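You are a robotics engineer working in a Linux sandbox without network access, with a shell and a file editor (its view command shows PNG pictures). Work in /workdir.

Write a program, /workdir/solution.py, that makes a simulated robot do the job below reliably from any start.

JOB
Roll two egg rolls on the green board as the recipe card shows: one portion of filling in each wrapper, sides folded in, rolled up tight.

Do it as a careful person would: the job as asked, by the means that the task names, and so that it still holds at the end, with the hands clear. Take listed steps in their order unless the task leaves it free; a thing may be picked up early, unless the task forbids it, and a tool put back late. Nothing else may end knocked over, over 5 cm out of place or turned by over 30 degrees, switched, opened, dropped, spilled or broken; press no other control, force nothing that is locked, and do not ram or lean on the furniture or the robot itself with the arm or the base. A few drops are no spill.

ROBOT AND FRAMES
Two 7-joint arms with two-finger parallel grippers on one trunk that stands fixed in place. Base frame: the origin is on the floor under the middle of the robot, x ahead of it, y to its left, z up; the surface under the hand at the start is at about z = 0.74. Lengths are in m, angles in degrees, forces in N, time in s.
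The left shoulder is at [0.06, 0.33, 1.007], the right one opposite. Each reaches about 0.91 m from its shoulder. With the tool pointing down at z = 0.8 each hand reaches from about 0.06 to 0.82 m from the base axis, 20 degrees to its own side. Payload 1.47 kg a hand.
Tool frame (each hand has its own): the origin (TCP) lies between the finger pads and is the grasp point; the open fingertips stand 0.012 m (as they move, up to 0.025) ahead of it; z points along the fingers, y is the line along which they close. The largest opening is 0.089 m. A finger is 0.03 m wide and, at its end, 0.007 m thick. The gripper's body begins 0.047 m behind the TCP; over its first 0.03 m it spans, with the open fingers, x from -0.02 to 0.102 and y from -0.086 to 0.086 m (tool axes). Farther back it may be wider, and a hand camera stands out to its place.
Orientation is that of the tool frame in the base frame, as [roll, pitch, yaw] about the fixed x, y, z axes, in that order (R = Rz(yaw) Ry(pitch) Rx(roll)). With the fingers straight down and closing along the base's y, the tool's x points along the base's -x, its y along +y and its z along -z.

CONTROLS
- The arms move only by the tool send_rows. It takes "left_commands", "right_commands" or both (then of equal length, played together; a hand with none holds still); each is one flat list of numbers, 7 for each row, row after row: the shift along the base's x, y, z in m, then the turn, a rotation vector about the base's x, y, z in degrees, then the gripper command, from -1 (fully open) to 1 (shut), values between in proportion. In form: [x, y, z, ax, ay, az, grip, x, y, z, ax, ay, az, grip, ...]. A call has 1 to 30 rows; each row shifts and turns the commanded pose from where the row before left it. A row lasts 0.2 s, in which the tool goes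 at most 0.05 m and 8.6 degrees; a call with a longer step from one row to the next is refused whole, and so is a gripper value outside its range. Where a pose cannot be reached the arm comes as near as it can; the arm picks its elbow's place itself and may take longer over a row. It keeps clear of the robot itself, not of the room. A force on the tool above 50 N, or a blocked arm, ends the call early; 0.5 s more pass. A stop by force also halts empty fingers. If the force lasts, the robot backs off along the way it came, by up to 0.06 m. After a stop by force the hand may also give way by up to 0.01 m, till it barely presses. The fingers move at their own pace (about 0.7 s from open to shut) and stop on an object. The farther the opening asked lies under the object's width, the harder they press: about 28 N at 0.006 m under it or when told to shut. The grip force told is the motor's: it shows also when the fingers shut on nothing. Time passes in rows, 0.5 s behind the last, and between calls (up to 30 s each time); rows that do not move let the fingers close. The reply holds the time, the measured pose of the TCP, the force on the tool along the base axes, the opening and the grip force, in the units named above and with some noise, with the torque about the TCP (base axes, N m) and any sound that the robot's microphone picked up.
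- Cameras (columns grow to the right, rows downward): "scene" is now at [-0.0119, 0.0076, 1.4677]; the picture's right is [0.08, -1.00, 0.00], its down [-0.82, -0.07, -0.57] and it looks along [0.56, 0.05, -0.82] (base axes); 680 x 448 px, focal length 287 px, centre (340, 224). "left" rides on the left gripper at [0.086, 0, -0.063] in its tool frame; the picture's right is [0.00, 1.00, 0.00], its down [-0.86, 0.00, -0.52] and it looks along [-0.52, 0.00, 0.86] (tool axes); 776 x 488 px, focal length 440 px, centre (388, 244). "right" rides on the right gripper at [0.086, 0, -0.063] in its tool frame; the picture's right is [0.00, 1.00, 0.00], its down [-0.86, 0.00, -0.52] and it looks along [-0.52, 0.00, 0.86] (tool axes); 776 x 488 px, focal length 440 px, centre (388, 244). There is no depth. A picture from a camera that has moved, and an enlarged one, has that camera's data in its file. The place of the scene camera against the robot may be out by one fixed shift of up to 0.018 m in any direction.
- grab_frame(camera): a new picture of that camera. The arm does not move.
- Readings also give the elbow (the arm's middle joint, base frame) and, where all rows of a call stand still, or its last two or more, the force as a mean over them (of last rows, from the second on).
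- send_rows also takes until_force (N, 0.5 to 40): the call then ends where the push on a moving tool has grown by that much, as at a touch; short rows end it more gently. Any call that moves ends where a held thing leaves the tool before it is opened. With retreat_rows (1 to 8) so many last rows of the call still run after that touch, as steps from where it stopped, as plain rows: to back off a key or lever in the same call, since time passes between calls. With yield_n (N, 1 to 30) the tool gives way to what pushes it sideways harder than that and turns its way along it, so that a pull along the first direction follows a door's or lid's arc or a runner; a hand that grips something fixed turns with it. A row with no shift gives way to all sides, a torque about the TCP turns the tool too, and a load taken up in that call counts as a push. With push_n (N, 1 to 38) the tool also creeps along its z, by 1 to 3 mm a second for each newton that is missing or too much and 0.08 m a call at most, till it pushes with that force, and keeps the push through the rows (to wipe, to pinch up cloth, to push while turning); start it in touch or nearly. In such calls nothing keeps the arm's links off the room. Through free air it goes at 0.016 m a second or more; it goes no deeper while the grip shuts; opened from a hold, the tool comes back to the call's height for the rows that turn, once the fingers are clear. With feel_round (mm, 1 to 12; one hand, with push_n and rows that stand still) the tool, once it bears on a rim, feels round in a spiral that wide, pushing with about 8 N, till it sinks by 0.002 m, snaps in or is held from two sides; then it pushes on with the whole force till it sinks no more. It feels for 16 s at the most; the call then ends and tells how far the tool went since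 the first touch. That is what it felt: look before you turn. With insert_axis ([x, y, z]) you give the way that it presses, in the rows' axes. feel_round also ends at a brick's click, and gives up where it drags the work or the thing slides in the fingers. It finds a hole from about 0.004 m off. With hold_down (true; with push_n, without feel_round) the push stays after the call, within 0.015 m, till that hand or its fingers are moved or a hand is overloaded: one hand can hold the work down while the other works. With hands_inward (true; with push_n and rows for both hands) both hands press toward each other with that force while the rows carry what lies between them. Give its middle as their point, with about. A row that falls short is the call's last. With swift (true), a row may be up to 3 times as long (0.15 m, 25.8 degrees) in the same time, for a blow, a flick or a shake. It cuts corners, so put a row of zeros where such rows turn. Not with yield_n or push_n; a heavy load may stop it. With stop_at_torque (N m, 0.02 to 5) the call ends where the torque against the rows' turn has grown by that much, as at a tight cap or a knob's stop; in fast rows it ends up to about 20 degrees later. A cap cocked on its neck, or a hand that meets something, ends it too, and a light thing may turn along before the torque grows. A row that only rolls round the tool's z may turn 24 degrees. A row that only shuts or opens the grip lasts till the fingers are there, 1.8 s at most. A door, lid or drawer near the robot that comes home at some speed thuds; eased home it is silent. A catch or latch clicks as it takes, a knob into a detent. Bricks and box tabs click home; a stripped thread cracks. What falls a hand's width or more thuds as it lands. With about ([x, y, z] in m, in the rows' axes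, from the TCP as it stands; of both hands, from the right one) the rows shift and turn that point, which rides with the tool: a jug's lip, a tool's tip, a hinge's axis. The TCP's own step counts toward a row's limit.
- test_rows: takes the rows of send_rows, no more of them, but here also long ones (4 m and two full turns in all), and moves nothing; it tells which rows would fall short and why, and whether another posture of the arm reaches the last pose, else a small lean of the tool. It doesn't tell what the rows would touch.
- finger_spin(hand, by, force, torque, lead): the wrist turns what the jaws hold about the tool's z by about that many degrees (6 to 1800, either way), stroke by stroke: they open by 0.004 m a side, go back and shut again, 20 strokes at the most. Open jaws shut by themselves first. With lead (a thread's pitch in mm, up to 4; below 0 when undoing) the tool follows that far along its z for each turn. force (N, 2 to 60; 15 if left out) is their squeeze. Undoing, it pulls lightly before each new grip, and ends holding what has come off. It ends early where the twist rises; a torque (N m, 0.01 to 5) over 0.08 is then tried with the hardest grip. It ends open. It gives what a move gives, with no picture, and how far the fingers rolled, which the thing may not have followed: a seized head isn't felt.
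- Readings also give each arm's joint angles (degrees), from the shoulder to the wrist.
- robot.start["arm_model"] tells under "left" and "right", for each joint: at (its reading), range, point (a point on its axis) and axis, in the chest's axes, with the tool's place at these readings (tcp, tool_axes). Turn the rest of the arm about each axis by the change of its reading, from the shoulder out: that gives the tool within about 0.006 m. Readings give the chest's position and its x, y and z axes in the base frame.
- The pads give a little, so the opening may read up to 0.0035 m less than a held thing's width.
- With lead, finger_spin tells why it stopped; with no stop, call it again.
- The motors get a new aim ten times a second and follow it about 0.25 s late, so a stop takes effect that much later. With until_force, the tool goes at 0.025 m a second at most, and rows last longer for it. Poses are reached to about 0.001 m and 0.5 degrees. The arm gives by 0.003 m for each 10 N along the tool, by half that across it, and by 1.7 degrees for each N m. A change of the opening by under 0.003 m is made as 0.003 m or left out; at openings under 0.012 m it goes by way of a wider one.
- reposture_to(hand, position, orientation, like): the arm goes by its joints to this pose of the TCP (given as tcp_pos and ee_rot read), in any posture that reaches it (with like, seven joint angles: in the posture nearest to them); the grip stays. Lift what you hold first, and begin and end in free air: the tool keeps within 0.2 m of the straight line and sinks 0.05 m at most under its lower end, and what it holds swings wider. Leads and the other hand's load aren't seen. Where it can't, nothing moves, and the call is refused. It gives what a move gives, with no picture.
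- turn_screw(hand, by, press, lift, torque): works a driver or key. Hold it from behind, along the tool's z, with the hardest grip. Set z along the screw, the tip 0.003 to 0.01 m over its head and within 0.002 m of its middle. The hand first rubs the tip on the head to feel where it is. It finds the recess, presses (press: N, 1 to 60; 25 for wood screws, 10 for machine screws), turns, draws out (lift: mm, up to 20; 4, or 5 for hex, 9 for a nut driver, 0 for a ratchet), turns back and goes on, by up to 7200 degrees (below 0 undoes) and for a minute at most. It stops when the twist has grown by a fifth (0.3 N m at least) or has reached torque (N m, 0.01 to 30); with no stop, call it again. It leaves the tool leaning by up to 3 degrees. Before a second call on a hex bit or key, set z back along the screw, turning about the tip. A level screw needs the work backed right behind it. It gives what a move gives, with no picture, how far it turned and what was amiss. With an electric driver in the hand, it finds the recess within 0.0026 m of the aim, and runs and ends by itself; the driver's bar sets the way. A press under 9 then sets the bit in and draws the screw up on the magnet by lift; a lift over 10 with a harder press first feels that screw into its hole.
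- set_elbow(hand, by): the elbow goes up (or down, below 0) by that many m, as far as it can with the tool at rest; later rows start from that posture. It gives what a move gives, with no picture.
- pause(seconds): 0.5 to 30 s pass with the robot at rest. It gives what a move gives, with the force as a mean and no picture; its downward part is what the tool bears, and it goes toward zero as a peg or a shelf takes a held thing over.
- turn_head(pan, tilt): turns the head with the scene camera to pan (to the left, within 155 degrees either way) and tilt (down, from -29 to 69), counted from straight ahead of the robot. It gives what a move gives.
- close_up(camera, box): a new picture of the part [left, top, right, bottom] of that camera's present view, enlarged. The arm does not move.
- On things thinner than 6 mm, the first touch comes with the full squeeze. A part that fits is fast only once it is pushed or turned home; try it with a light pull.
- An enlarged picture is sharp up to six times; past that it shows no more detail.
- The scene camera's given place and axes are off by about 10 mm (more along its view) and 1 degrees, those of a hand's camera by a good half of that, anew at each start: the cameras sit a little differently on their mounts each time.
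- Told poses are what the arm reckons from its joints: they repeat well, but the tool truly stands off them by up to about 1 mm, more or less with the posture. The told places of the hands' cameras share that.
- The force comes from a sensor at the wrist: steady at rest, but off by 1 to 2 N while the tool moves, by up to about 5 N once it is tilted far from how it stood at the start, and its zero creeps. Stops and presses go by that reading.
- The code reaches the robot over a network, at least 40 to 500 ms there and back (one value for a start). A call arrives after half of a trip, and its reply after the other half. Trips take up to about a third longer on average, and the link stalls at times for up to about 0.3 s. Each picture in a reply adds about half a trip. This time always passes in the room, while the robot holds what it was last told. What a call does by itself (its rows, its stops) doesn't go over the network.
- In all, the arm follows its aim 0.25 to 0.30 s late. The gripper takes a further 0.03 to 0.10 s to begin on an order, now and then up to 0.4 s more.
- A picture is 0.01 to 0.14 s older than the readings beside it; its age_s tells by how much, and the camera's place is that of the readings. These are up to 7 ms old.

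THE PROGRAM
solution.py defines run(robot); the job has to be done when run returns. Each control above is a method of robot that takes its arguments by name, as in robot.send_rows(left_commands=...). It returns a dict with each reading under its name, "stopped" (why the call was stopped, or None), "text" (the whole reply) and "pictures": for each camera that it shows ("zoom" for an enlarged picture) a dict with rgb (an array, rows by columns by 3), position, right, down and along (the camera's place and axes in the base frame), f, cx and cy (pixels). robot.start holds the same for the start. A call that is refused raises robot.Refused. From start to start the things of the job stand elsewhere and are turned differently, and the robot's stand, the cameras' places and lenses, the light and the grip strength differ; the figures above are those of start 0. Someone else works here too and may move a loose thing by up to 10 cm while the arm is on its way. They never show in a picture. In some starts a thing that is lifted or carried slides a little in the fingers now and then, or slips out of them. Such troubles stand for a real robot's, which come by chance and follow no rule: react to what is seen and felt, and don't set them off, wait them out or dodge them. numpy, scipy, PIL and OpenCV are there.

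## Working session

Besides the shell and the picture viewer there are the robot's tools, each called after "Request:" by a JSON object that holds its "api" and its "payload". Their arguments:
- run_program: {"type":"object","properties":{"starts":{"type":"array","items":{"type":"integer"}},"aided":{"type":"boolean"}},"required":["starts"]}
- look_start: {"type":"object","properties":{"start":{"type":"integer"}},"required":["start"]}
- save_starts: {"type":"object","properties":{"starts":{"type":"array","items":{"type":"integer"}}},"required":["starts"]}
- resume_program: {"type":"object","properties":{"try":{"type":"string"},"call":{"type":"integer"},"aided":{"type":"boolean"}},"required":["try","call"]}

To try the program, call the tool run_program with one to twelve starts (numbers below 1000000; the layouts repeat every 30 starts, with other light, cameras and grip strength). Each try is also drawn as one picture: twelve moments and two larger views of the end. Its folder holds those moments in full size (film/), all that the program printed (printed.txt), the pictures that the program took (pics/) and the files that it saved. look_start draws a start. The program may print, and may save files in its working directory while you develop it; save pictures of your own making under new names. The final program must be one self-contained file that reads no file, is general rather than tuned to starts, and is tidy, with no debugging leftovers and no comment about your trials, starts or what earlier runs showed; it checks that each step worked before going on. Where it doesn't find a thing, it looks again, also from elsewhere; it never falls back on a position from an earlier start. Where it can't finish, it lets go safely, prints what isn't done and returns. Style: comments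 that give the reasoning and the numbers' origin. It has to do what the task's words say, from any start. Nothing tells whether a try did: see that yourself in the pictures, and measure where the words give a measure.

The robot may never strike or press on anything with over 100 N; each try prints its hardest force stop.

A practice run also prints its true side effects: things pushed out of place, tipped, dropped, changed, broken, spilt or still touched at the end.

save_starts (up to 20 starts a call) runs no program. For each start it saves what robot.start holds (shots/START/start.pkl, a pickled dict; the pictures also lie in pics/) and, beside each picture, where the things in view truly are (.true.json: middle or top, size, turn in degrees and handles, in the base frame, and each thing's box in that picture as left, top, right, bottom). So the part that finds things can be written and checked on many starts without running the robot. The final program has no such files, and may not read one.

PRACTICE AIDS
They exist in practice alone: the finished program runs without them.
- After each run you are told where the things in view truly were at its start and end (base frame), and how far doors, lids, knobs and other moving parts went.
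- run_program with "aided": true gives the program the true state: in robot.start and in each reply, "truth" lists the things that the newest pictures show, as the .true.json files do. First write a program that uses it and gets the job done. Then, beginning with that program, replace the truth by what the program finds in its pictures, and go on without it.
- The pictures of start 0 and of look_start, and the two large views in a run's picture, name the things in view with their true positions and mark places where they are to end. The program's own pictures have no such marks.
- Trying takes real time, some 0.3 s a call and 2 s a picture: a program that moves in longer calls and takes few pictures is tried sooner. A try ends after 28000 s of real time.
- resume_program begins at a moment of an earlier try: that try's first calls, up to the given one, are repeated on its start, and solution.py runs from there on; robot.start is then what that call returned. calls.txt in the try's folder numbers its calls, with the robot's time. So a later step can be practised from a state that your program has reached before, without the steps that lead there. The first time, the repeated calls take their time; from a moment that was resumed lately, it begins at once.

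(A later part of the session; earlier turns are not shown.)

```bash
cd /workdir/dev; cat steps.py; cat e17.py
```

```text
def pinch(b,h,edge,n,R0,din,tilt=2,push=4,dout=0.012,view=None):
    w0=din+dout
    ax=np.cross(n,Z)
    R=Rv(ax,-tilt)@R0
    tip=edge+n*(w0/2-din)
    b.mv(h,[{'p':tcp(tip+Z*0.06,R),'R':R,'w':w0},{'p':tcp(tip+Z*0.006,R),'step':0.02}],tag='near')
    b.mv(h,{'p':b.pos(h)-Z*0.010,'n':6},until_force=2,tag='touch')
    b.mv(h,{'n':2},push_n=push,tag='press')
    if view: save(b.snap(h),view+'a')
    if view:
        b.mv(h,[{'p':b.pos(h)-n*(0.02)/2,'w':w0-0.02,'n':3,'ramp':1}],push_n=push,tag='sweep'); w0-=0.02
        save(b.snap(h),view+'b')
    b.mv(h,[{'p':b.pos(h)-n*(w0-0.008)/2,'w':0.008,'n':2 if view else 4,'ramp':1},{'w':0.0}],push_n=push,tag='sweep')
    if view: save(b.snap(h),view+'c')
    return R
def side(b,h,ctr,u,v,yaw,s,tag,din=0.022,ua=-0.01,vend=0.02,lean=25):
    n=s*v; ax=np.cross(n,Z); R0=Rz(yaw)@DOWN
    R=pinch(b,h,ctr+u*ua+n*0.1075,n,R0,din)
    t0=tipof(b,h); a0=(t0-ctr)@n
    way=[]
    for k in range(1,11):
        th=np.pi*k/10*0.8
        a=a0+(vend-a0)*(1-np.cos(th))/(1-np.cos(np.pi*.8))
        t=t0+n*(a-a0)+Z*(0.035*np.sin(th))
        Rk=Rv(ax,lean*k/10)@R
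        way.append({'p':tcp(t,Rk),'R':Rk})
    b.mv(h,way,tag='arc')
    b.mv(h,[{'w':0.016,'n':2},{'p':b.pos(h)-b.R(h)[:,2]*0.04,'n':3},{'p':ctr+Z*0.11+u*ua,'R':R0}],tag='open')
    b.snap(h); b.tell()
def crease(b,h,ctr,u,v,yaw,us,w=0.07,F=5):
    R0=Rz(yaw)@DOWN
    for a in us:
        t=ctr+u*a
        b.mv(h,[{'p':tcp(t+Z*0.055,R0,w),'R':R0,'w':w},{'p':tcp(t+Z*0.008,R0,w),'step':0.015}],tag='crease')
        b.mv(h,{'p':b.pos(h)-Z*0.010,'n':6},until_force=F,tag='touch')
        b.mv(h,{'p':b.pos(h)+Z*0.05},tag='up')
def front(b,h,ctr,u,v,yaw,uf,din=0.022,lean=30,endu=0.028,endz=0.016,top=0.045,tilt=5,release=True):
    n=-u; ax=np.cross(n,Z); R0=Rz(yaw-90)@DOWN
    b.mv(h,{'p':ctr-u*0.1+Z*0.11,'R':R0})
    R=pinch(b,h,ctr+n*0.1075,n,R0,din,tilt=tilt,dout=0.008)
    P=ctr+u*(uf+0.0)+Z*0.02
    t0=tipof(b,h); a0=(t0-ctr)@u; a1=uf+endu
    way=[]; thm=np.pi-np.arcsin(endz/top)
    for k in range(1,13):
        th=thm*k/12
        a=a0+(a1-a0)*(1-np.cos(th))/(1-np.cos(thm))
        t=t0+u*(a-a0)+Z*(top*np.sin(th))
        Rk=Rv(ax,lean*k/12)@R
        way.append({'p':tcp(t,Rk),'R':Rk})
    b.mv(h,way,tag='arc'); side_view(b,P,'f2')
    if not release: return
    b.mv(h,[{'w':0.014,'n':2},{'p':b.pos(h)-b.R(h)[:,2]*0.04,'n':3},{'p':ctr+Z*0.11+u*uf,'R':R0}],tag='open')
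    side_view(b,P,'f3'); save(b.snap(h),'f4'); b.tell()

def stroke(b,h,ctr,u,v,yaw,ur,d=0.088,F=3,w=0.035,back=0.023,mid=None):
    R0=Rz(yaw)@DOWN
    t=ctr+u*(ur-back)
    b.mv(h,[{'p':tcp(t+Z*0.075,R0,w),'R':R0,'w':w},{'p':tcp(t+Z*0.042,R0,w),'step':0.015}],tag='over')
    b.mv(h,{'p':b.pos(h)-Z*0.028,'n':7},until_force=1.5,tag='touch')
    if mid:
        b.mv(h,{'p':b.pos(h)+u*d/2,'n':12},push_n=F,tag='roll'); side_view(b,ctr+u*(ur+0.02)+Z*0.02,mid+'a'); b.tell()
        b.mv(h,{'p':b.pos(h)+u*d/2,'n':12},push_n=F,tag='roll'); side_view(b,ctr+u*(ur+0.03)+Z*0.02,mid+'b'); b.tell()
    else: b.mv(h,{'p':b.pos(h)+u*d,'n':24},push_n=F,tag='roll')
    b.mv(h,{'p':b.pos(h)+Z*0.04,'n':4},tag='up')
def tuck(b,h,ctr,u,v,yaw,ur,w0=0.075,w1=0.040,lean=30):
    R0=Rz(yaw-90)@DOWN
    t=ctr+u*(ur-0.024+w0/2)
    b.mv(h,[{'p':tcp(t+Z*0.07,R0,w0),'R':R0,'w':w0},{'p':tcp(t+Z*0.006,R0,w0),'step':0.01}],tag='tuck')
    t=ctr+u*(ur-0.022+w1/2)+Z*0.006
    way=[]
    for k in range(1,7):
        w=w0+(w1-w0)*k/6
        way.append({'p':tcp(ctr+u*(ur-0.024+0.002*k/6+w/2)+Z*0.006,R0,w),'w':w})
    b.mv(h,way,tag='tuck')
    side_view(b,ctr+u*ur+Z*0.02,'k0'); b.tell()
    way=[]
    for k in range(1,7):
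        th=np.radians(lean*k/6); R=Rv(v,lean*k/6)@R0
        c=t+u*(0.017*th+0.011*np.sin(th)*0)+Z*((w1/2+0.007)*np.sin(th))
        way.append({'p':tcp(c,R,w1),'R':R})
    b.mv(h,way,tag='turn')
    side_view(b,ctr+u*ur+Z*0.02,'k1'); b.tell()
    b.mv(h,[{'w':w1+0.006,'p':b.pos(h)+Z*0.002},{'p':b.pos(h)-b.R(h)[:,2]*0.04,'n':4},{'p':ctr+Z*0.11+u*ur,'R':R0}],tag='open')

def prep(b,uf,ua=0.035,creases=(0.085,0.06),vend=0.02):
    W=sorted(b.things('wrapper'),key=lambda t:t['centre'][1])
    F=sorted(b.things('pork'),key=lambda t:t['centre'][0])
    ctr,u,v,yaw=frame(W[0]); h='right'
    b.go(left={'p':[0.35,0.45,1.0]})
    place_filling(b,F[0],ctr+u*uf,yaw)
    side(b,h,ctr,u,v,yaw,-1,'r',ua=uf+ua,vend=vend)
    ctr=ctr+v*((np.array(sorted(b.things('wrapper'),key=lambda t:t['centre'][1])[0]['own_corners'])[[0,3]].mean(0)-ctr)@v-0.1075)
    side(b,h,ctr,u,v,yaw,1,'s',ua=uf+ua,vend=vend)
    f=filling(b,ctr); ctr=ctr+v*((np.array(f['centre'])-ctr)@v)
    observer(b,ctr,u,v,yaw)
    if creases: crease(b,h,ctr,u,v,yaw,[uf+c for c in creases],w=0.085,F=8)
    b.mv(h,{'p':ctr+Z*0.16-u*0.05}); save(b.snap(h),'c0'); b.tell()
    return ctr,u,v,yaw,h
def where(b,ctr,u,ur):
    f=filling(b,ctr)
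    return (np.array(f['centre'])-ctr)@u if f else ur
def stroke2(b,h,ctr,u,v,yaw,ur,name,d=0.088,F=3,w=0.06,back=0.015,parts=3):
    R0=Rz(yaw)@DOWN
    t=ctr+u*(ur-back)
    b.mv(h,[{'p':tcp(t+Z*0.075,R0,w),'R':R0,'w':w},{'p':tcp(t+Z*0.042,R0,w),'step':0.015}],tag='over')
    b.mv(h,{'p':b.pos(h)-Z*0.022,'n':6},until_force=2.5,tag='touch')
    b.mv(h,{'n':4},push_n=F,tag='press')
    side_view(b,ctr+u*(ur+0.02)+Z*0.02,name+'0'); b.tell()
    for i in range(parts):
        b.mv(h,{'p':b.pos(h)+u*d/parts,'n':10},push_n=F,tag='roll'); side_view(b,ctr+u*(ur+0.02)+Z*0.02,name+str(i+1)); b.tell()
    b.mv(h,{'p':b.pos(h)+Z*0.04,'n':6},tag='up'); side_view(b,ctr+u*(ur+0.02)+Z*0.02,name+'9'); b.tell()

def foot_pose(ctr,u,v,yaw,sg,a,vv,z,psi,rho,w):
    R=Rz(yaw+psi)@Rv([1,0,0],rho)@DOWN
    t=ctr+u*a+v*vv; t[2]=z
    return {'p':t-R@np.array([0,sg*(w/2+0.0035),tip_ahead(w)]),'R':R}
def foot(b,h,sg,w): return b.pos(h)+b.R(h)@np.array([0,sg*(w/2+0.0035),tip_ahead(w)])
def walk(b,h,ctr,u,v,yaw,ur,F=5,w=0.06,half=0.013,rho0=15,strides=6,uend=0.2):
    R0=Rz(yaw)@DOWN; D=w+0.007
    P=lambda: ctr+u*(ur+0.005)+Z*0.02
    t=ctr+u*(ur-0.015)
    b.mv(h,[{'p':tcp(t+Z*0.075,R0,w),'R':R0,'w':w},{'p':tcp(t+Z*0.034,R0,w),'step':0.015}],tag='over')
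    b.mv(h,{'p':b.pos(h)-Z*0.016,'n':5},until_force=2.5,tag='touch')
    b.mv(h,{'n':2},push_n=F,tag='press')
    b.mv(h,{'p':b.pos(h)+u*2*(0.015+half),'n':18},push_n=F,tag='roll'); ur+=0.015+half
    side_view(b,P(),'w0'); b.tell(); ur=where(b,ctr,u,ur)
    sg=-1; psi=0; rho=0
    for i in range(strides):
        f=foot(b,h,sg,w); a=(f-ctr)@u; vv=(f-ctr)@v; z=f[2]
        # swing finger lands half behind the roll
        psi1=-sg*np.degrees(np.arcsin(np.clip((a-(ur-half))/D,0,0.7)))
        fp=lambda psi,rho: foot_pose(ctr,u,v,yaw,sg,a,vv,z,psi,rho,w)
        way=[dict(fp(psi,-sg*rho0),n=1 if i else 3),dict(fp(psi1,-sg*rho0),n=1),dict(fp(psi1,0),n=4)]
        q=way[-1]; sg=-sg
        f=q['p']+q['R']@np.array([0,sg*D/2,tip_ahead(w)]); a=(f-ctr)@u; vv=(f-ctr)@v; z=f[2]
        way.append(dict(foot_pose(ctr,u,v,yaw,sg,a,vv,z,psi1,-sg*rho0,w),n=4))
        b.mv(h,way,push_n=F,tag='swap')
        f=foot(b,h,sg,w); z=f[2]
        adv=min(2*half,uend-ur)
        psi=-sg*np.degrees(np.arcsin(2*half/D)); n=16
        way=[foot_pose(ctr,u,v,yaw,sg,a+2*adv*k/n,vv,z,psi1+(psi-psi1)*k/n,-sg*rho0,w) for k in range(1,n+1)]
        b.mv(h,way,push_n=F,tag='roll'); ur+=adv
        side_view(b,P(),'w%d'%(i+1)); b.tell(); ur=where(b,ctr,u,ur)
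        f=foot(b,h,sg,w); log('   foot',round((f-ctr)@u-ur,4),round((f-ctr)@v,4),round(f[2]-0.752,4),'ur',round(ur,4))
        if ur>uend-0.003: break
    b.mv(h,{'p':b.pos(h)+Z*0.04,'n':6},tag='up'); side_view(b,P(),'x'); b.tell()
    return where(b,ctr,u,ur)

def meanF(b,h,tag,s=1.5):
    r=b.take(b.r.pause(seconds=s)); b.n+=1; log('   mean',tag,r[h+'_contact_force'],r[h+'_torque'])
def carry(b,h,ctr,u,v,yaw,uf,din=0.022,lean=10,endu=0.07,endz=0.016,top=0.04,tilt=4.5):
    n=-u; ax=np.cross(n,Z); R0=Rz(yaw-90)@DOWN
    b.mv(h,{'p':ctr-u*0.1+Z*0.11,'R':R0}); meanF(b,h,'free')
    R=pinch(b,h,ctr+n*0.1075,n,R0,din,tilt=tilt,dout=0.008)
    t0=tipof(b,h); a0=(t0-ctr)@u; a1=uf+endu
    way=[]; thm=np.pi-np.arcsin(endz/top)
    for k in range(1,15):
        th=thm*k/14
        a=a0+(a1-a0)*(1-np.cos(th))/(1-np.cos(thm))
        t=t0+u*(a-a0)+Z*(top*np.sin(th))
        Rk=Rv(ax,lean*k/14)@R
        way.append({'p':tcp(t,Rk),'R':Rk})
    b.mv(h,way,tag='arc')

def letgo(b,h,u):
    b.mv(h,[{'w':0.036,'p':b.pos(h)+u*0.016,'n':4,'ramp':1},{'p':b.pos(h)+u*0.016+Z*0.06,'n':10}],tag='open')
def stroke3(b,h,ctr,u,v,yaw,ur,name,F=5,w=0.055,r=0.02,a0=-15,a1=50,ztop=0.036,limit=1):
    R0=Rz(yaw)@DOWN
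    # list of (finger centre u, dz, roll advance)
    pts=[]
    for a in np.radians(np.linspace(a0,0,4)): adv=r*(a-np.radians(a0)); pts.append((adv+r*np.sin(a)-0.015,r*(np.cos(a)-1),adv))
    adv0=pts[-1][2]
    for s in np.linspace(0,0.028,15)[1:]: pts.append((adv0+2*s-0.015,0,adv0+s))
    for a in np.radians(np.linspace(0,a1,10))[1:]: adv=adv0+0.028+r*a; pts.append((adv+r*np.sin(a)+0.013,r*(np.cos(a)-1),adv))
    pts=[p for p in pts if p[2]<=limit]
    t=ctr+u*(ur+pts[0][0])
    b.mv(h,[{'p':tcp(t+Z*0.08,R0,w),'R':R0,'w':w},{'p':tcp(t+Z*(ztop+0.008),R0,w),'step':0.015}],tag='over')
    b.mv(h,{'p':b.pos(h)-Z*0.022,'n':6},until_force=2.5,tag='touch')
    b.mv(h,{'n':3},push_n=F,tag='press'); P=ctr+u*(ur+0.03)+Z*0.02
    side_view(b,P,name+'0'); b.tell()
    cuts=[0,len(pts)//3,2*len(pts)//3,len(pts)-1]
    for i in range(3):
        p=b.pos(h); q=pts[cuts[i]]
        b.mv(h,[{'p':p+u*(x[0]-q[0])+Z*(x[1]-q[1])} for x in pts[cuts[i]+1:cuts[i+1]+1]],push_n=F,tag='roll'); side_view(b,P,name+str(i+1)); b.tell()
    b.mv(h,{'p':b.pos(h)+Z*0.045+u*0.008,'n':8},tag='up'); side_view(b,P,name+'9'); b.tell()
    return where(b,ctr,u,ur+pts[-1][2])
def clamp(b,h,ctr,u,v,yaw,ur,name,w0=0.06,w1=0.040,l0=0,l1=45,far=0.026,zc=0.021,ztip=0.010,push=0):
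    R0=Rz(yaw-90)@DOWN; P=ctr+u*(ur+0.02)+Z*0.02
    def pose(a,z,lean,w,off=0):
        R=Rv(v,lean)@R0; c=ctr+u*a+Z*z
        return {'p':tcp(c+R[:,2]*(zc-ztip)+Rv(v,lean)@u*off,R,w),'R':R,'w':w}
    off=far-w0/2
    b.mv(h,[pose(ur,zc+0.06,l0,w0,off),dict(pose(ur,zc,l0,w0,off),step=0.006)],tag='down'); side_view(b,P,name+'0'); b.tell()
    b.mv(h,[pose(ur,zc,l0,w0+(w1-w0)*k/5,off*(1-k/5)) for k in range(1,6)],tag='clamp'); side_view(b,P,name+'1'); b.tell()
    way=[]
    for k in range(1,13):
        l=l0+(l1-l0)*k/12; th=np.radians(l)
        z=max(zc,(zc-ztip)*np.cos(th)+(w1/2+0.007)*abs(np.sin(th))+0.008)
        a=ur+0.017*np.radians(l-l0); way.append(pose(a,z,l,w1))
    b.mv(h,way,tag='turn'); side_view(b,P,name+'2'); b.tell()
    if push:
        # the far finger leaves, the near one rides over the top
        R=b.R(h); N=tipof(b,h)-Rv(v,l1)@u*(w1/2+0.0035)
        def npose(t,lean,w):
            R=Rv(v,lean)@R0
            return {'p':tcp(t+Rv(v,lean)@u*(w/2+0.0035),R,w),'R':R,'w':w}
        r=0.019; n0=np.array([(N-ctr)@u,(N-ctr)[2]]); a0=np.radians(-35); way=[]
        for k in range(1,7):
            f=k/6; tgt=np.array([a+r*np.sin(a0)-0.002,r+r*np.cos(a0)-0.002]); q=n0+(tgt-n0)*f
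            way.append(npose(ctr+u*q[0]+Z*q[1],l1*(1-f)**1.5,w1+(0.07-w1)*f))
        b.mv(h,way,tag='hand'); side_view(b,P,name+'3'); b.tell()
        p=b.pos(h); way=[]
        for al in np.linspace(a0,np.radians(50),20)[1:]:
            way.append({'p':p+u*(r*(al-a0)*1.2+r*(np.sin(al)-np.sin(a0)))+Z*r*(np.cos(al)-np.cos(a0))})
        b.mv(h,way,push_n=push,tag='roll'); side_view(b,P,name+'4'); b.tell()
        b.mv(h,{'p':b.pos(h)+Z*0.045+u*0.008,'n':8},tag='up')
    else:
        b.mv(h,[{'w':w1+0.008,'n':2},{'p':b.pos(h)-b.R(h)[:,2]*0.04,'n':8},{'p':ctr+Z*0.11+u*ur,'R':R0}],tag='open')
    side_view(b,P,name+'9'); b.tell()
    return where(b,ctr,u,ur+0.02)

def squeeze(b,h,ctr,u,v,yaw,ur,name,w0=0.058,w1=0.034,far=0.026,ztip=0.010):
    R0=Rz(yaw-90)@DOWN; P=ctr+u*(ur+0.02)+Z*0.02
    pose=lambda a,z,w: {'p':tcp(ctr+u*a+Z*z,R0,w),'R':R0,'w':w}
    off=far-w0/2
    b.mv(h,[pose(ur+off,0.075,w0),pose(ur+off,0.05,w0),dict(pose(ur+off,ztip,w0),step=0.006)],tag='down')
    b.mv(h,[pose(ur+off*(1-k/5),ztip,w0+(w1-w0)*k/5) for k in range(1,6)],tag='clamp'); side_view(b,P,name+'1'); b.tell()
    b.mv(h,[{'w':w1+0.012,'n':2},{'p':b.pos(h)+Z*0.06,'n':8}],tag='open'); side_view(b,P,name+'9'); b.tell()
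    return where(b,ctr,u,ur)
def plank(b,h,ctr,u,v,yaw,ur,name,F=8,lam=12,psi=45,gap=0.006,r=0.018,a0=0,a1=60,ztop=0.036,limit=1,parts=4):
    ps=np.radians(psi); la=np.radians(lam)
    e=0.030*np.cos(ps)+0.007*np.sin(ps); D=(e+gap)/np.sin(ps); w=D-0.007; L=2*e+gap-0.004
    R=Rv(v,lam)@Rz(yaw-psi)@DOWN; t=np.array([np.cos(la),-np.sin(la)])
    pts=[]
    def add(adv,a,s): pts.append(np.r_[np.array([adv+r*np.sin(a),r*(np.cos(a)-1)])+(s-L/2)*t,adv])
    a0=min(np.radians(a0),la)
    for a in np.linspace(a0,la,4)[:-1]: add(r*(a-a0),a,0)
    for s in np.linspace(0,L,33): add(r*(la-a0)+s,la,s)
    for a in np.linspace(la,np.radians(a1),10)[1:]: add(r*(a-a0)+L,a,L)
    pts=[p for p in pts if p[2]<=limit]
    t0=ctr+u*(ur+pts[0][0])+Z*pts[0][1]
    b.mv(h,[{'p':tcp(t0+Z*0.08,R,w),'R':R,'w':w},{'p':tcp(t0+Z*(ztop+0.008),R,w),'step':0.015}],tag='over')
    b.mv(h,{'p':b.pos(h)-Z*0.022,'n':6},until_force=2.5,tag='touch')
    b.mv(h,{'n':3},push_n=F,tag='press'); P=ctr+u*(ur+0.04)+Z*0.02
    side_view(b,P,name+'0'); b.tell()
    cuts=np.linspace(0,len(pts)-1,parts+1).astype(int)
    for i in range(parts):
        p=b.pos(h); q=pts[cuts[i]]
        b.mv(h,[{'p':p+u*(x[0]-q[0])+Z*(x[1]-q[1])} for x in pts[cuts[i]+1:cuts[i+1]+1]],push_n=F,tag='roll'); side_view(b,P,name+str(i+1)); b.tell()
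    b.mv(h,{'p':b.pos(h)+Z*0.045+u*0.008,'n':8},tag='up'); side_view(b,P,name+'9'); b.tell()
    return where(b,ctr,u,ur+pts[-1][2])
def far_edge(b,ctr,u):
    W=min(b.things('wrapper'),key=lambda t:np.linalg.norm(np.array(t['centre'])-ctr))
    return (np.array(W['own_corners'])[2:].mean(0)-ctr)@u
def frame0(k=7,i=0):
    return frame({'own_corners':WR[k][i]})
def rail(b,h,ctr,u,v,yaw,ur,name,F=6,lam=-68,w=0.055,r=0.018,a0=5,a1=50,L=0.043,parts=5,ztop=0.036):
    R=Rv(v,lam)@Rz(yaw+180)@DOWN; fp=np.radians(90+lam); zh=R[:,2]
    off=R@np.array([-0.015,0,tip_ahead(w)])
    pts=[]
    def add(a,s):
        adv=r*(a-np.radians(a0))+s
        pts.append(u*(adv+r*np.sin(a))+Z*r*(np.cos(a)-1)+zh*s)
    for a in np.linspace(np.radians(a0),fp,5)[:-1]: add(a,0)
    for s in np.linspace(0,L,30): add(fp,s)
    for a in np.linspace(fp,np.radians(a1),7)[1:]: add(a,L)
    t0=ctr+u*ur+pts[0]-off
    b.mv(h,([{'p':ctr+u*ur+Z*0.14,'R':Rz(yaw-90)@DOWN,'w':w},{'R':Rz(yaw-179)@DOWN}] if b.R(h)[:,0]@u<0.2 else [])+[{'p':t0+Z*0.08,'R':R},{'p':t0+Z*(ztop+0.008),'step':0.015}],tag='over')
    b.mv(h,{'p':b.pos(h)-Z*0.03,'n':8},until_force=2.5,tag='touch')
    b.mv(h,{'n':3},push_n=F,insert_axis=[0,0,-1],tag='press'); P=ctr+u*(ur+0.04)+Z*0.02
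    side_view(b,P,name+'0'); b.tell()
    cuts=np.linspace(0,len(pts)-1,parts+1).astype(int)
    for i in range(parts):
        p=b.pos(h); q=pts[cuts[i]]
        b.mv(h,[{'p':p+x-q} for x in pts[cuts[i]+1:cuts[i+1]+1]],push_n=F,insert_axis=[0,0,-1],tag='roll'); side_view(b,P,name+str(i+1)); b.tell()
    b.mv(h,{'p':b.pos(h)+Z*0.045+u*0.008,'n':8},tag='up'); side_view(b,P,name+'9'); b.tell()
    return where(b,ctr,u,ur+0.06)

def topview(pic,ctr,u,v,z,ur=(-0.14,0.16),vr=(-0.1,0.1),res=0.001):
    a=np.arange(ur[0],ur[1],res); c=np.arange(vr[0],vr[1],res)
    P=ctr+a[:,None,None]*u+c[None,:,None]*v; P[...,2]=z
    q=proj(pic,P).astype(np.float32)
    return cv2.remap(np.array(pic['rgb'],np.uint8),q[...,0],q[...,1],cv2.INTER_LINEAR).astype(float),a,c
def packet(b,h,ctr,u,v,name,r=0.019):
    pic=b.snap(h); save(pic,name); cam=np.array(pic['position'])
    def mask(z):
        im,a,c=topview(pic,ctr,u,v,z)
        m=((im[...,1]-im[...,0])/(im[...,1]+im[...,0]+1)<0.2)&(im.sum(-1)>90)
        m[a>0.138]=0; m[a<-0.135]=0
        m=cv2.morphologyEx(m.astype(np.uint8),cv2.MORPH_OPEN,np.ones((3,3)))
        n,lab,st,cen=cv2.connectedComponentsWithStats(m)
        k=1+np.argmax([(lab[:,80:120]==i).sum() for i in range(1,n)])
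        return lab==k,a,c
    m,a,c=mask(0.752+r)
    i0=np.argmax(m[:,70:130].mean(1)>0.5); cols=np.where(m[i0+10:i0+30].mean(0)>0.5)[0]; vc=c[cols].mean()
    sel=np.where(np.abs(c-vc)<0.04)[0]; sl,back=np.polyfit(c[sel]-vc,a[np.argmax(m[:,sel],0)],1)
    d=ctr+u*back-cam; el=np.arctan2(cam[2]-0.752-r,d@u); ur=back+r/np.sin(el)
    m,a,c=mask(0.756); sel=np.abs(c-vc)<0.025
    far=np.median(a[::-1][np.argmax(m[::-1][:,sel],0)])
    log('   packet ur %.4f far %.4f vc %.4f skew %.1f len %.3f'%(ur,far,vc,-np.degrees(np.arctan(sl)),len(cols)*0.001))
    return ur,far,vc,-np.degrees(np.arctan(sl))
def railR(v,yaw,lam): return Rv(v,lam)@Rz(yaw+180)@DOWN
def to_rail(b,h,ctr,u,v,yaw,ur,lam):
    way=[{'p':ctr+u*ur+Z*0.14,'R':Rz(yaw-90)@DOWN,'w':WMAX},{'R':Rz(yaw-179)@DOWN}] if b.R(h)[:,0]@u<0.2 else []
    b.mv(h,way+[{'p':ctr+u*(ur-0.075)+Z*0.10,'R':railR(v,yaw,lam),'w':WMAX}],tag='look')
def rail2(b,h,ctr,u,v,yaw,ur,name,F=6,lam=-72,w=0.055,r=0.019,d0=0.002,adv=0.06,parts=3,ztop=0.042):
    R=railR(v,yaw,lam); zh=R[:,2]; off=R@np.array([-0.015,0,tip_ahead(w)])
    t0=ctr+u*(ur+d0)-off
    b.mv(h,[{'p':t0+Z*0.07,'R':R,'w':w},{'p':t0+Z*(ztop+0.006),'step':0.015}],tag='over')
    b.mv(h,{'p':b.pos(h)-Z*0.03,'n':8},until_force=2.5,tag='touch')
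    b.mv(h,{'n':2},push_n=F,insert_axis=[0,0,-1],tag='press'); P=ctr+u*(ur+0.03)+Z*0.02
    if parts>1: side_view(b,P,name+'0'); b.tell()
    for i in range(parts):
        b.mv(h,{'p':b.pos(h)+(u+zh*(1 if i else 0.8))*adv/parts,'n':max(3,int(adv/parts/0.0018))},push_n=F,insert_axis=[0,0,-1],tag='roll'); side_view(b,P,name+str(i+1)); b.tell()
    b.mv(h,{'p':b.pos(h)+Z*0.045,'n':8},tag='up'); side_view(b,P,name+'9'); b.tell()
def roll_up(b,h,ctr,u,v,yaw,ur,names='ghijk',first=None,lam=-72,w=0.055,F=6,amax=0.062):
    for i,nm in enumerate(names):
        to_rail(b,h,ctr,u,v,yaw,ur,lam)
        if i==0 and first: ur,far=first
        else:
            ur,far,vc,sk=packet(b,h,ctr,u,v,nm+'t'); ctr=ctr+v*vc
            if far-ur<0.03 or far>0.135 or abs(sk)>25: return
        adv=min(amax,far-ur+0.002)
        rail2(b,h,ctr,u,v,yaw,ur,nm,F=F,lam=lam,w=w,adv=adv,parts=3 if i==0 else 2,ztop=0.03 if i==0 and first else 0.042)
        ur+=adv-0.015
    to_rail(b,h,ctr,u,v,yaw,ur,lam); packet(b,h,ctr,u,v,'zt')

FACE=0.028
def glide_path(ctr,u,v,yaw,ur,s0,adv,w,phi=18,zc=0.036,zc1=0.040,r=0.018,nose=0.012,ds=0.0018):
    """s: contact's place along the finger outline, <0 on the tip face, >0 on the side"""
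    out=[]; ta=tip_ahead(w)
    def pose(a,s,lam,ph,z):
        R=railR(v,yaw,lam); ph=np.radians(ph)
        c=ctr+u*(ur+a+r*np.sin(ph))+Z*(z+r*(np.cos(ph)-1))
        q=np.array([-0.014-min(s,0),0,ta-max(s,0)])
        return {'p':c-R@q,'R':R}
    n=int(np.ceil(adv/ds)); prev=s0
    for k in range(n+1):
        a=adv*k/n; s=s0+a; z=zc+(zc1-zc)*min(1,a/0.03)
        if prev<0<=s:
            for lam in np.linspace(phi,phi-90,14)[1:-1]: out.append(pose(-s0,0,lam,phi,z))
        ph=phi if s<=0.01 else min(phi,np.degrees(np.arcsin(min(1,(z-nose)/s))))
        out.append(pose(a,s,ph if s<0 else ph-90,ph,z)); prev=s
    return out
def glide(b,h,ctr,u,v,yaw,ur,name,s0,adv,F=6,w=0.055,parts=3,**kw):
    path=glide_path(ctr,u,v,yaw,ur,s0,adv,w,**kw); p0=path[0]['p']
    b.mv(h,[{'p':p0+Z*0.04,'R':path[0]['R'],'w':w},{'p':p0+Z*0.008,'step':0.015}],tag='over')
    b.mv(h,{'p':b.pos(h)-Z*0.03,'n':8},until_force=2.5,tag='touch')
    b.mv(h,{'n':3},push_n=F,insert_axis=[0,0,-1],tag='press'); P=ctr+u*(ur+adv/2)+Z*0.02
    log('   dz',round(b.pos(h)[2]-p0[2],4))
    side_view(b,P,name+'0',half=0.09); b.tell()
    cuts=np.linspace(0,len(path)-1,parts+1).astype(int)
    for i in range(parts):
        dz=Z*(b.pos(h)[2]-path[cuts[i]]['p'][2])
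        b.mv(h,[{'p':q['p']+dz,'R':q['R']} for q in path[cuts[i]+1:cuts[i+1]+1]],push_n=F,insert_axis=[0,0,-1],tag='roll')
        side_view(b,P,name+str(i+1),half=0.09); b.tell()
    b.mv(h,[{'p':b.pos(h)+Z*0.016,'n':8},{'p':b.pos(h)+Z*0.05,'n':3}],tag='up'); side_view(b,P,name+'9',half=0.09); b.tell()
def run(robot):
    b=Bot(robot); k=variant(robot)
    df,w,a1,F,pin={0:(.028,.055,.068,6,0),1:(.028,.045,.075,6,0),2:(.033,.055,.075,6,0),3:(.033,.065,.075,9,0),4:(.038,.055,.075,6,0),5:(.038,.045,.08,9,0),6:(.044,.055,.08,6,0),7:(.050,.055,0,6,1),8:(.060,.065,0,6,1)}[k]
    uf=df-0.1075; cre=df>0.058
    ctr,u,v,yaw,h=prep(b,uf,ua=0.04,creases=(0.085-uf,0.06,-0.097-uf) if cre else (0.085-uf,0.11,0.065) if df<0.045 else (0.085-uf,0.07),vend=0.016)
    uf=where(b,ctr,u,uf)
    if pin:
        carry(b,h,ctr,u,v,yaw,uf,din=0.026 if cre else 0.022,endu=0.092 if cre else 0.088,endz=0.010 if cre else 0.016,tilt=4.5 if cre else 3,top=0.04); letgo(b,h,u)
        side_view(b,ctr+u*(uf+0.05)+Z*0.02,'g9',half=0.09); b.tell()
    else:
        to_rail(b,h,ctr,u,v,yaw,uf+0.05,-72)
        glide(b,h,ctr,u,v,yaw,uf-0.002,'g',0.002,a1,F=F,w=w,zc=0.026,zc1=0.031,r=0.014)
    ur=where(b,ctr,u,uf+0.054)
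    to_rail(b,h,ctr,u,v,yaw,ur,-72)
    ur2,far,vc,sk=packet(b,h,ctr,u,v,'ht'); log('   true ur',round(ur,4))
    if ur<uf+0.035 or far>0.13: return
    glide(b,h,ctr+v*vc,u,v,yaw,ur,'h',-FACE,far-0.012-ur,F=F,w=max(w,0.055),parts=4,zc=0.032)
    to_rail(b,h,ctr,u,v,yaw,0.085,-72); packet(b,h,ctr,u,v,'zt')
    b.mv(h,{'p':ctr+Z*0.12+u*0.07,'R':Rz(yaw-179)@DOWN}); save(b.snap(h),'t'); b.tell()
```

```bash
cd /workdir; ls runs | tail -20; ls runs/023_start97; cat runs/023_start97/log.txt | tail -60; cat dev/mont.py
```

```text
020_start217
021_start7
022_start127
022_start157
022_start187
022_start217
022_start247
022_start37
022_start67
022_start7
022_start97
023_start127
023_start157
023_start187
023_start217
023_start247
023_start37
023_start67
023_start7
023_start97
c0.jpg
calls.txt
film
film.png
g0.jpg
g1.jpg
g2.jpg
g3.jpg
g9.jpg
h0.jpg
h1.jpg
h2.jpg
h3.jpg
h4.jpg
h9.jpg
ht.jpg
log.txt
pics
printed.txt
solution.py
t.jpg
zt.jpg
27 [crease] t=54.5 real=3 r p=[0.5147, -0.0157, 0.7743] rot=[180.0, -0.1, 179.2] F=[-0.1, 0.0, 0.1] w=0.0848 g=0.0 T=[-0.02, -0.04, 0.01]  
28 [touch] t=56.3 real=8 r p=[0.5152, -0.0147, 0.7686] rot=[-179.8, 0.0, 179.1] F=[-1.7, -1.9, 7.4] w=0.0861 g=3.0 T=[-0.17, 0.0, -0.01]  
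29 [up] t=57.2 real=4 r p=[0.515, -0.0156, 0.8148] rot=[-180.0, 0.0, 179.1] F=[0.0, 0.0, -0.1] w=0.0848 g=0.0 T=[0.0, 0.0, 0.0] stopped in row 2 (right hand): the held thing left the tool; the comma 
30 [up] t=58.0 real=1 r p=[0.5152, -0.0149, 0.819] rot=[-180.0, -0.1, 179.1] F=[-0.1, -0.1, 0.3] w=0.0848 g=0.1 T=[0.01, -0.02, 0.01]  
31 [crease] t=59.8 real=3 r p=[0.4694, -0.0144, 0.7742] rot=[-180.0, -0.1, 179.2] F=[-0.2, -0.1, 0.4] w=0.0848 g=0.1 T=[0.01, -0.04, 0.0]  
32 [touch] t=61.9 real=9 r p=[0.4705, -0.0141, 0.7694] rot=[-179.9, -0.1, 179.1] F=[-0.8, -0.7, 2.5] w=0.0853 g=0.3 T=[-0.03, -0.02, -0.01] stopped in row 6 (right hand): the force on the tool changed by as muc 
33 [up] t=62.9 real=5 r p=[0.4697, -0.0154, 0.819] rot=[-180.0, 0.0, 179.1] F=[0.0, 0.1, 0.1] w=0.0848 g=0.1 T=[-0.02, -0.01, 0.0]  
34 [] t=64.1 real=2 r p=[0.4304, -0.0142, 0.9123] rot=[-180.0, 0.0, 179.1] F=[0.1, 0.1, 0.0] w=0.0848 g=0.0 T=[-0.04, -0.01, 0.0]  
    square w [0.481, -0.015, 0.759] [[0.384, 0.005, 0.805], [0.39, -0.041, 0.811], [0.585, -0.013, 0.755], [0.584, -0.021, 0.757]] 0.811 0.52  
    pork fil [0.407, -0.014, 0.765]    -91.0 0
36 [look] t=70.8 real=4 r p=[0.4116, -0.0131, 0.8694] rot=[-180.0, -43.3, -0.3] F=[-0.1, -0.1, -0.1] w=0.0888 g=0.0 T=[0.0, -0.03, 0.02]  
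37 [look] t=72.4 real=1 r p=[0.3815, -0.0117, 0.8531] rot=[-179.7, -71.7, -0.6] F=[0.0, -0.1, -0.1] w=0.0888 g=0.0 T=[0.01, -0.02, 0.02]  
38 [over] t=73.8 real=3 r p=[0.397, -0.0144, 0.8052] rot=[179.8, -72.1, -0.9] F=[0.0, -0.3, 0.0] w=0.0649 g=0.1 T=[0.02, 0.0, 0.04]  
39 [touch] t=75.2 real=6 r p=[0.3969, -0.0146, 0.7977] rot=[179.8, -72.1, -0.9] F=[0.0, -0.1, 1.5] w=0.0649 g=0.0 T=[0.0, -0.06, 0.02] stopped in row 4 (right hand): the force on the tool changed by as muc 
40 [press] t=76.4 real=6 r p=[0.397, -0.0142, 0.7967] rot=[179.8, -72.6, -1.0] F=[0.2, -1.9, 8.8] w=0.0651 g=0.6 T=[-0.08, -0.18, -0.01]  
   dz -0.0004
    square w [0.481, -0.015, 0.759] [[0.38, 0.001, 0.796], [0.383, -0.034, 0.802], [0.585, -0.013, 0.755], [0.584, -0.021, 0.757]] 0.802 0.52  
    pork fil [0.407, -0.014, 0.765]    -91.0 1
43 [roll] t=80.0 real=18 r p=[0.4457, -0.0132, 0.789] rot=[179.9, -71.6, -0.5] F=[-0.7, 0.0, 5.0] w=0.0651 g=0.3 T=[-0.04, 0.07, 0.0]  
    square w [0.488, -0.015, 0.759] [[0.433, 0.019, 0.796], [0.437, -0.044, 0.793], [0.587, -0.014, 0.755], [0.586, -0.019, 0.757]] 0.796 0.44  
    pork fil [0.424, -0.015, 0.767]    -90.0 54
45 [roll] t=83.5 real=27 r p=[0.4943, -0.0139, 0.7871] rot=[-178.4, -71.5, -2.4] F=[-0.9, 0.7, 9.2] w=0.0649 g=0.2 T=[0.18, 0.45, 0.0]  
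    square w [0.494, -0.016, 0.76] [[0.484, 0.019, 0.775], [0.475, -0.043, 0.772], [0.587, -0.014, 0.755], [0.586, -0.02, 0.757]] 0.79 0.39  
    pork fil [0.444, -0.015, 0.771]    -88.0 141
47 [roll] t=87.0 real=30 r p=[0.5401, -0.0144, 0.7861] rot=[178.8, -74.9, 0.6] F=[-4.4, -0.9, 10.6] w=0.0649 g=0.1 T=[0.11, 0.82, 0.13]  
    square w [0.503, -0.017, 0.76] [[0.493, 0.026, 0.758], [0.493, -0.05, 0.763], [0.588, -0.017, 0.755], [0.587, -0.022, 0.757]] 0.786 0.35  
    pork fil [0.468, -0.016, 0.768]    -91.0 152
49 [up] t=89.9 real=18 r p=[0.5419, -0.017, 0.8315] rot=[177.4, -76.3, 1.5] F=[0.1, -0.1, -0.1] w=0.0649 g=0.0 T=[0.02, -0.03, 0.02]  
    square w [0.502, -0.018, 0.76] [[0.496, 0.027, 0.762], [0.493, -0.05, 0.774], [0.592, -0.017, 0.755], [0.591, -0.021, 0.757]] 0.789 0.38  
    pork fil [0.47, -0.018, 0.77]    -91.0 164
51 [look] t=91.4 real=1 r p=[0.3956, -0.0143, 0.8529] rot=[179.9, -72.0, -0.4] F=[0.0, -0.1, -0.1] w=0.0888 g=0.1 T=[0.01, -0.02, 0.01]  
   packet ur -0.0249 far 0.1160 vc -0.0080 skew -0.9 len 0.121
   true ur -0.0094
53 [over] t=95.2 real=4 r p=[0.4689, -0.0222, 0.8149] rot=[179.9, 18.3, -0.8] F=[0.1, 0.3, 0.4] w=0.0649 g=0.1 T=[-0.05, -0.02, 0.02]  
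54 [touch] t=96.7 real=8 r p=[0.469, -0.0219, 0.804] rot=[-180.0, 18.2, -0.8] F=[0.2, 0.3, 2.0] w=0.0649 g=0.1 T=[-0.08, -0.03, 0.02] stopped in row 5 (right hand): the force on the tool changed by as muc 
55 [press] t=98.0 real=6 r p=[0.4698, -0.0222, 0.803] rot=[-179.9, 18.0, -0.8] F=[0.7, 0.4, 7.3] w=0.0655 g=1.7 T=[-0.01, -0.05, 0.02]  
   dz -0.0042
    square w [0.502, -0.018, 0.76] [[0.497, 0.026, 0.759], [0.495, -0.051, 0.769], [0.592, -0.017, 0.755], [0.591, -0.021, 0.757]] 0.786 0.38  
    pork fil [0.471, -0.018, 0.769]    -91.0 159
57 [roll] t=102.5 real=29 r p=[0.5164, -0.0225, 0.8036] rot=[180.0, -9.6, -1.2] F=[2.8, 0.4, 9.8] w=0.0659 g=3.0 T=[0.0, 0.07, 0.0]  
    square w [0.516, -0.018, 0.764] [[0.498, 0.026, 0.756], [0.503, -0.052, 0.756], [0.591, -0.017, 0.755], [0.59, -0.022, 0.757]] 0.795 0.3  
    pork fil [0.499, -0.019, 0.77]    -91.0 74
59 [roll] t=107.0 real=29 r p=[0.5229, -0.0227, 0.7994] rot=[179.6, -72.0, -0.6] F=[0.4, -0.4, 7.3] w=0.0651 g=1.4 T=[0.01, -0.02, 0.02]  
    square w [0.525, -0.018, 0.765] [[0.5, 0.025, 0.759], [0.507, -0.05, 0.756], [0.592, -0.017, 0.755], [0.59, -0.022, 0.757]] 0.791 0.26  
    pork fil [0.515, -0.019, 0.769]    -90.0 24
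61 [roll] t=111.5 real=35 r p=[0.5899, -0.0239, 0.7891] rot=[-179.9, -71.5, -0.7] F=[-1.4, 0.3, 10.0] w=0.0649 g=0.2 T=[0.12, 0.46, 0.0]  
    square w [0.547, -0.019, 0.767] [[0.535, 0.024, 0.784], [0.521, -0.052, 0.775], [0.592, -0.017, 0.755], [0.591, -0.02, 0.757]] 0.79 0.2  
    pork fil [0.541, -0.019, 0.77]    -89.0 61
63 [roll] t=112.8 real=10 r p=[0.5961, -0.0239, 0.7904] rot=[-179.6, -71.6, -1.2] F=[-0.5, -0.4, 2.2] w=0.0649 g=0.0 T=[0.03, 0.08, 0.02] stopped in row 4 (right hand): the held thing left the tool; the comma 
64 [roll] t=116.6 real=29 r p=[0.6539, -0.0212, 0.7898] rot=[-178.8, -71.5, -1.7] F=[-4.1, -0.6, 9.6] w=0.0649 g=0.1 T=[0.13, 0.7, 0.12]  
    square w [0.587, -0.017, 0.769] [[0.588, 0.026, 0.787], [0.568, -0.051, 0.784], [0.625, -0.019, 0.755], [0.624, -0.016, 0.755]] 0.792 0.16  
    pork fil [0.582, -0.017, 0.772]    -89.0 85
66 [up] t=119.5 real=19 r p=[0.6566, -0.0248, 0.8345] rot=[179.9, -72.5, -0.8] F=[0.3, -0.3, -0.3] w=0.0649 g=0.1 T=[0.01, -0.04, 0.04]  
    square w [0.573, -0.018, 0.766] [[0.55, 0.021, 0.778], [0.548, -0.052, 0.758], [0.628, -0.02, 0.755], [0.626, -0.017, 0.755]] 0.792 0.22  
    pork fil [0.565, -0.019, 0.769]    -90.0 12
68 [look] t=121.2 real=2 r p=[0.489, -0.016, 0.8535] rot=[-179.8, -72.0, -0.7] F=[0.1, 0.0, -0.7] w=0.0888 g=0.0 T=[0.0, -0.11, -0.01]  
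   packet ur 0.0767 far 0.1370 vc -0.0085 skew 0.0 len 0.130
70 [] t=123.9 real=2 r p=[0.5486, -0.0145, 0.8722] rot=[179.8, 0.0, 0.4] F=[0.0, 0.1, 0.1] w=0.0888 g=0.2 T=[-0.01, -0.01, 0.0]  
    square w [0.573, -0.018, 0.766] [[0.55, 0.021, 0.778], [0.548, -0.052, 0.758], [0.628, -0.02, 0.755], [0.626, -0.017, 0.755]] 0.792 0.22  
    pork fil [0.565, -0.019, 0.769]    -90.0 12
import sys,glob
from PIL import Image, ImageDraw
# usage: mont.py cols width files...
cols=int(sys.argv[1]); W=int(sys.argv[2]); fs=sys.argv[3:]
import os
ims=[Image.open(f).convert("RGB") if os.path.exists(f) else Image.new("RGB",(160,100)) for f in fs]
H=max(int(W*i.size[1]/i.size[0]) for i in ims)
rows=(len(ims)+cols-1)//cols
M=Image.new('RGB',(W*cols,H*rows))
for j,(im,f) in enumerate(zip(ims,fs)):
    im=im.resize((W,int(W*im.size[1]/im.size[0])),Image.LANCZOS)
    ImageDraw.Draw(im).text((3,3),'/'.join(f.split('/')[-2:]),fill=(255,255,0))
    M.paste(im,((j%cols)*W,(j//cols)*H))
M.save('/tmp/m.png')
```

View /workdir/start0/pics/000_scene.png

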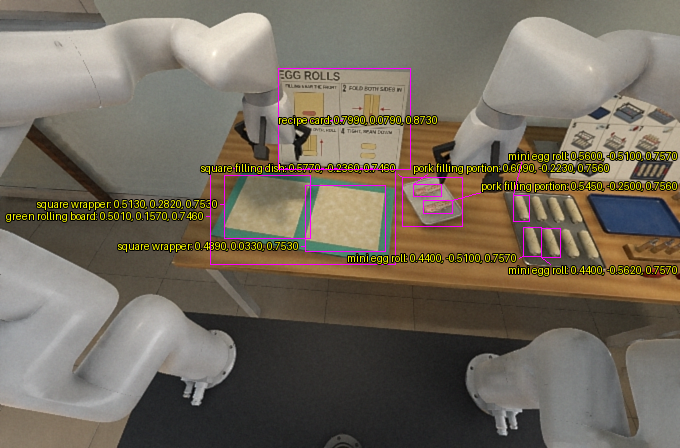

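```bash
cd /workdir/runs/023_start97; python3 ../../dev/mont.py 4 480 c0.jpg g0.jpg g1.jpg g2.jpg g3.jpg g9.jpg ht.jpg h0.jpg h1.jpg h2.jpg h3.jpg h4.jpg h9.jpg zt.jpg t.jpg ../020_start217/g9.jpg; cat calls.txt | tail -32 | cut -c1-150
```

```text
40 76.4 s send_rows
41 76.5 s grab_frame
42 76.5 s close_up
43 80.0 s send_rows
44 80.1 s close_up
45 83.5 s send_rows
46 83.6 s close_up
47 87.0 s send_rows
48 87.1 s close_up
49 89.9 s send_rows
50 90.0 s close_up
51 91.4 s send_rows
52 91.5 s grab_frame
53 95.2 s send_rows
54 96.7 s send_rows
55 98.0 s send_rows
56 98.0 s close_up
57 102.5 s send_rows
58 102.5 s close_up
59 107.0 s send_rows
60 107.0 s close_up
61 111.5 s send_rows
62 111.5 s close_up
63 112.8 s send_rows
64 116.6 s send_rows
65 116.6 s close_up
66 119.5 s send_rows
67 119.5 s close_up
68 121.2 s send_rows
69 121.2 s grab_frame
70 123.9 s send_rows
71 123.9 s grab_frame
```

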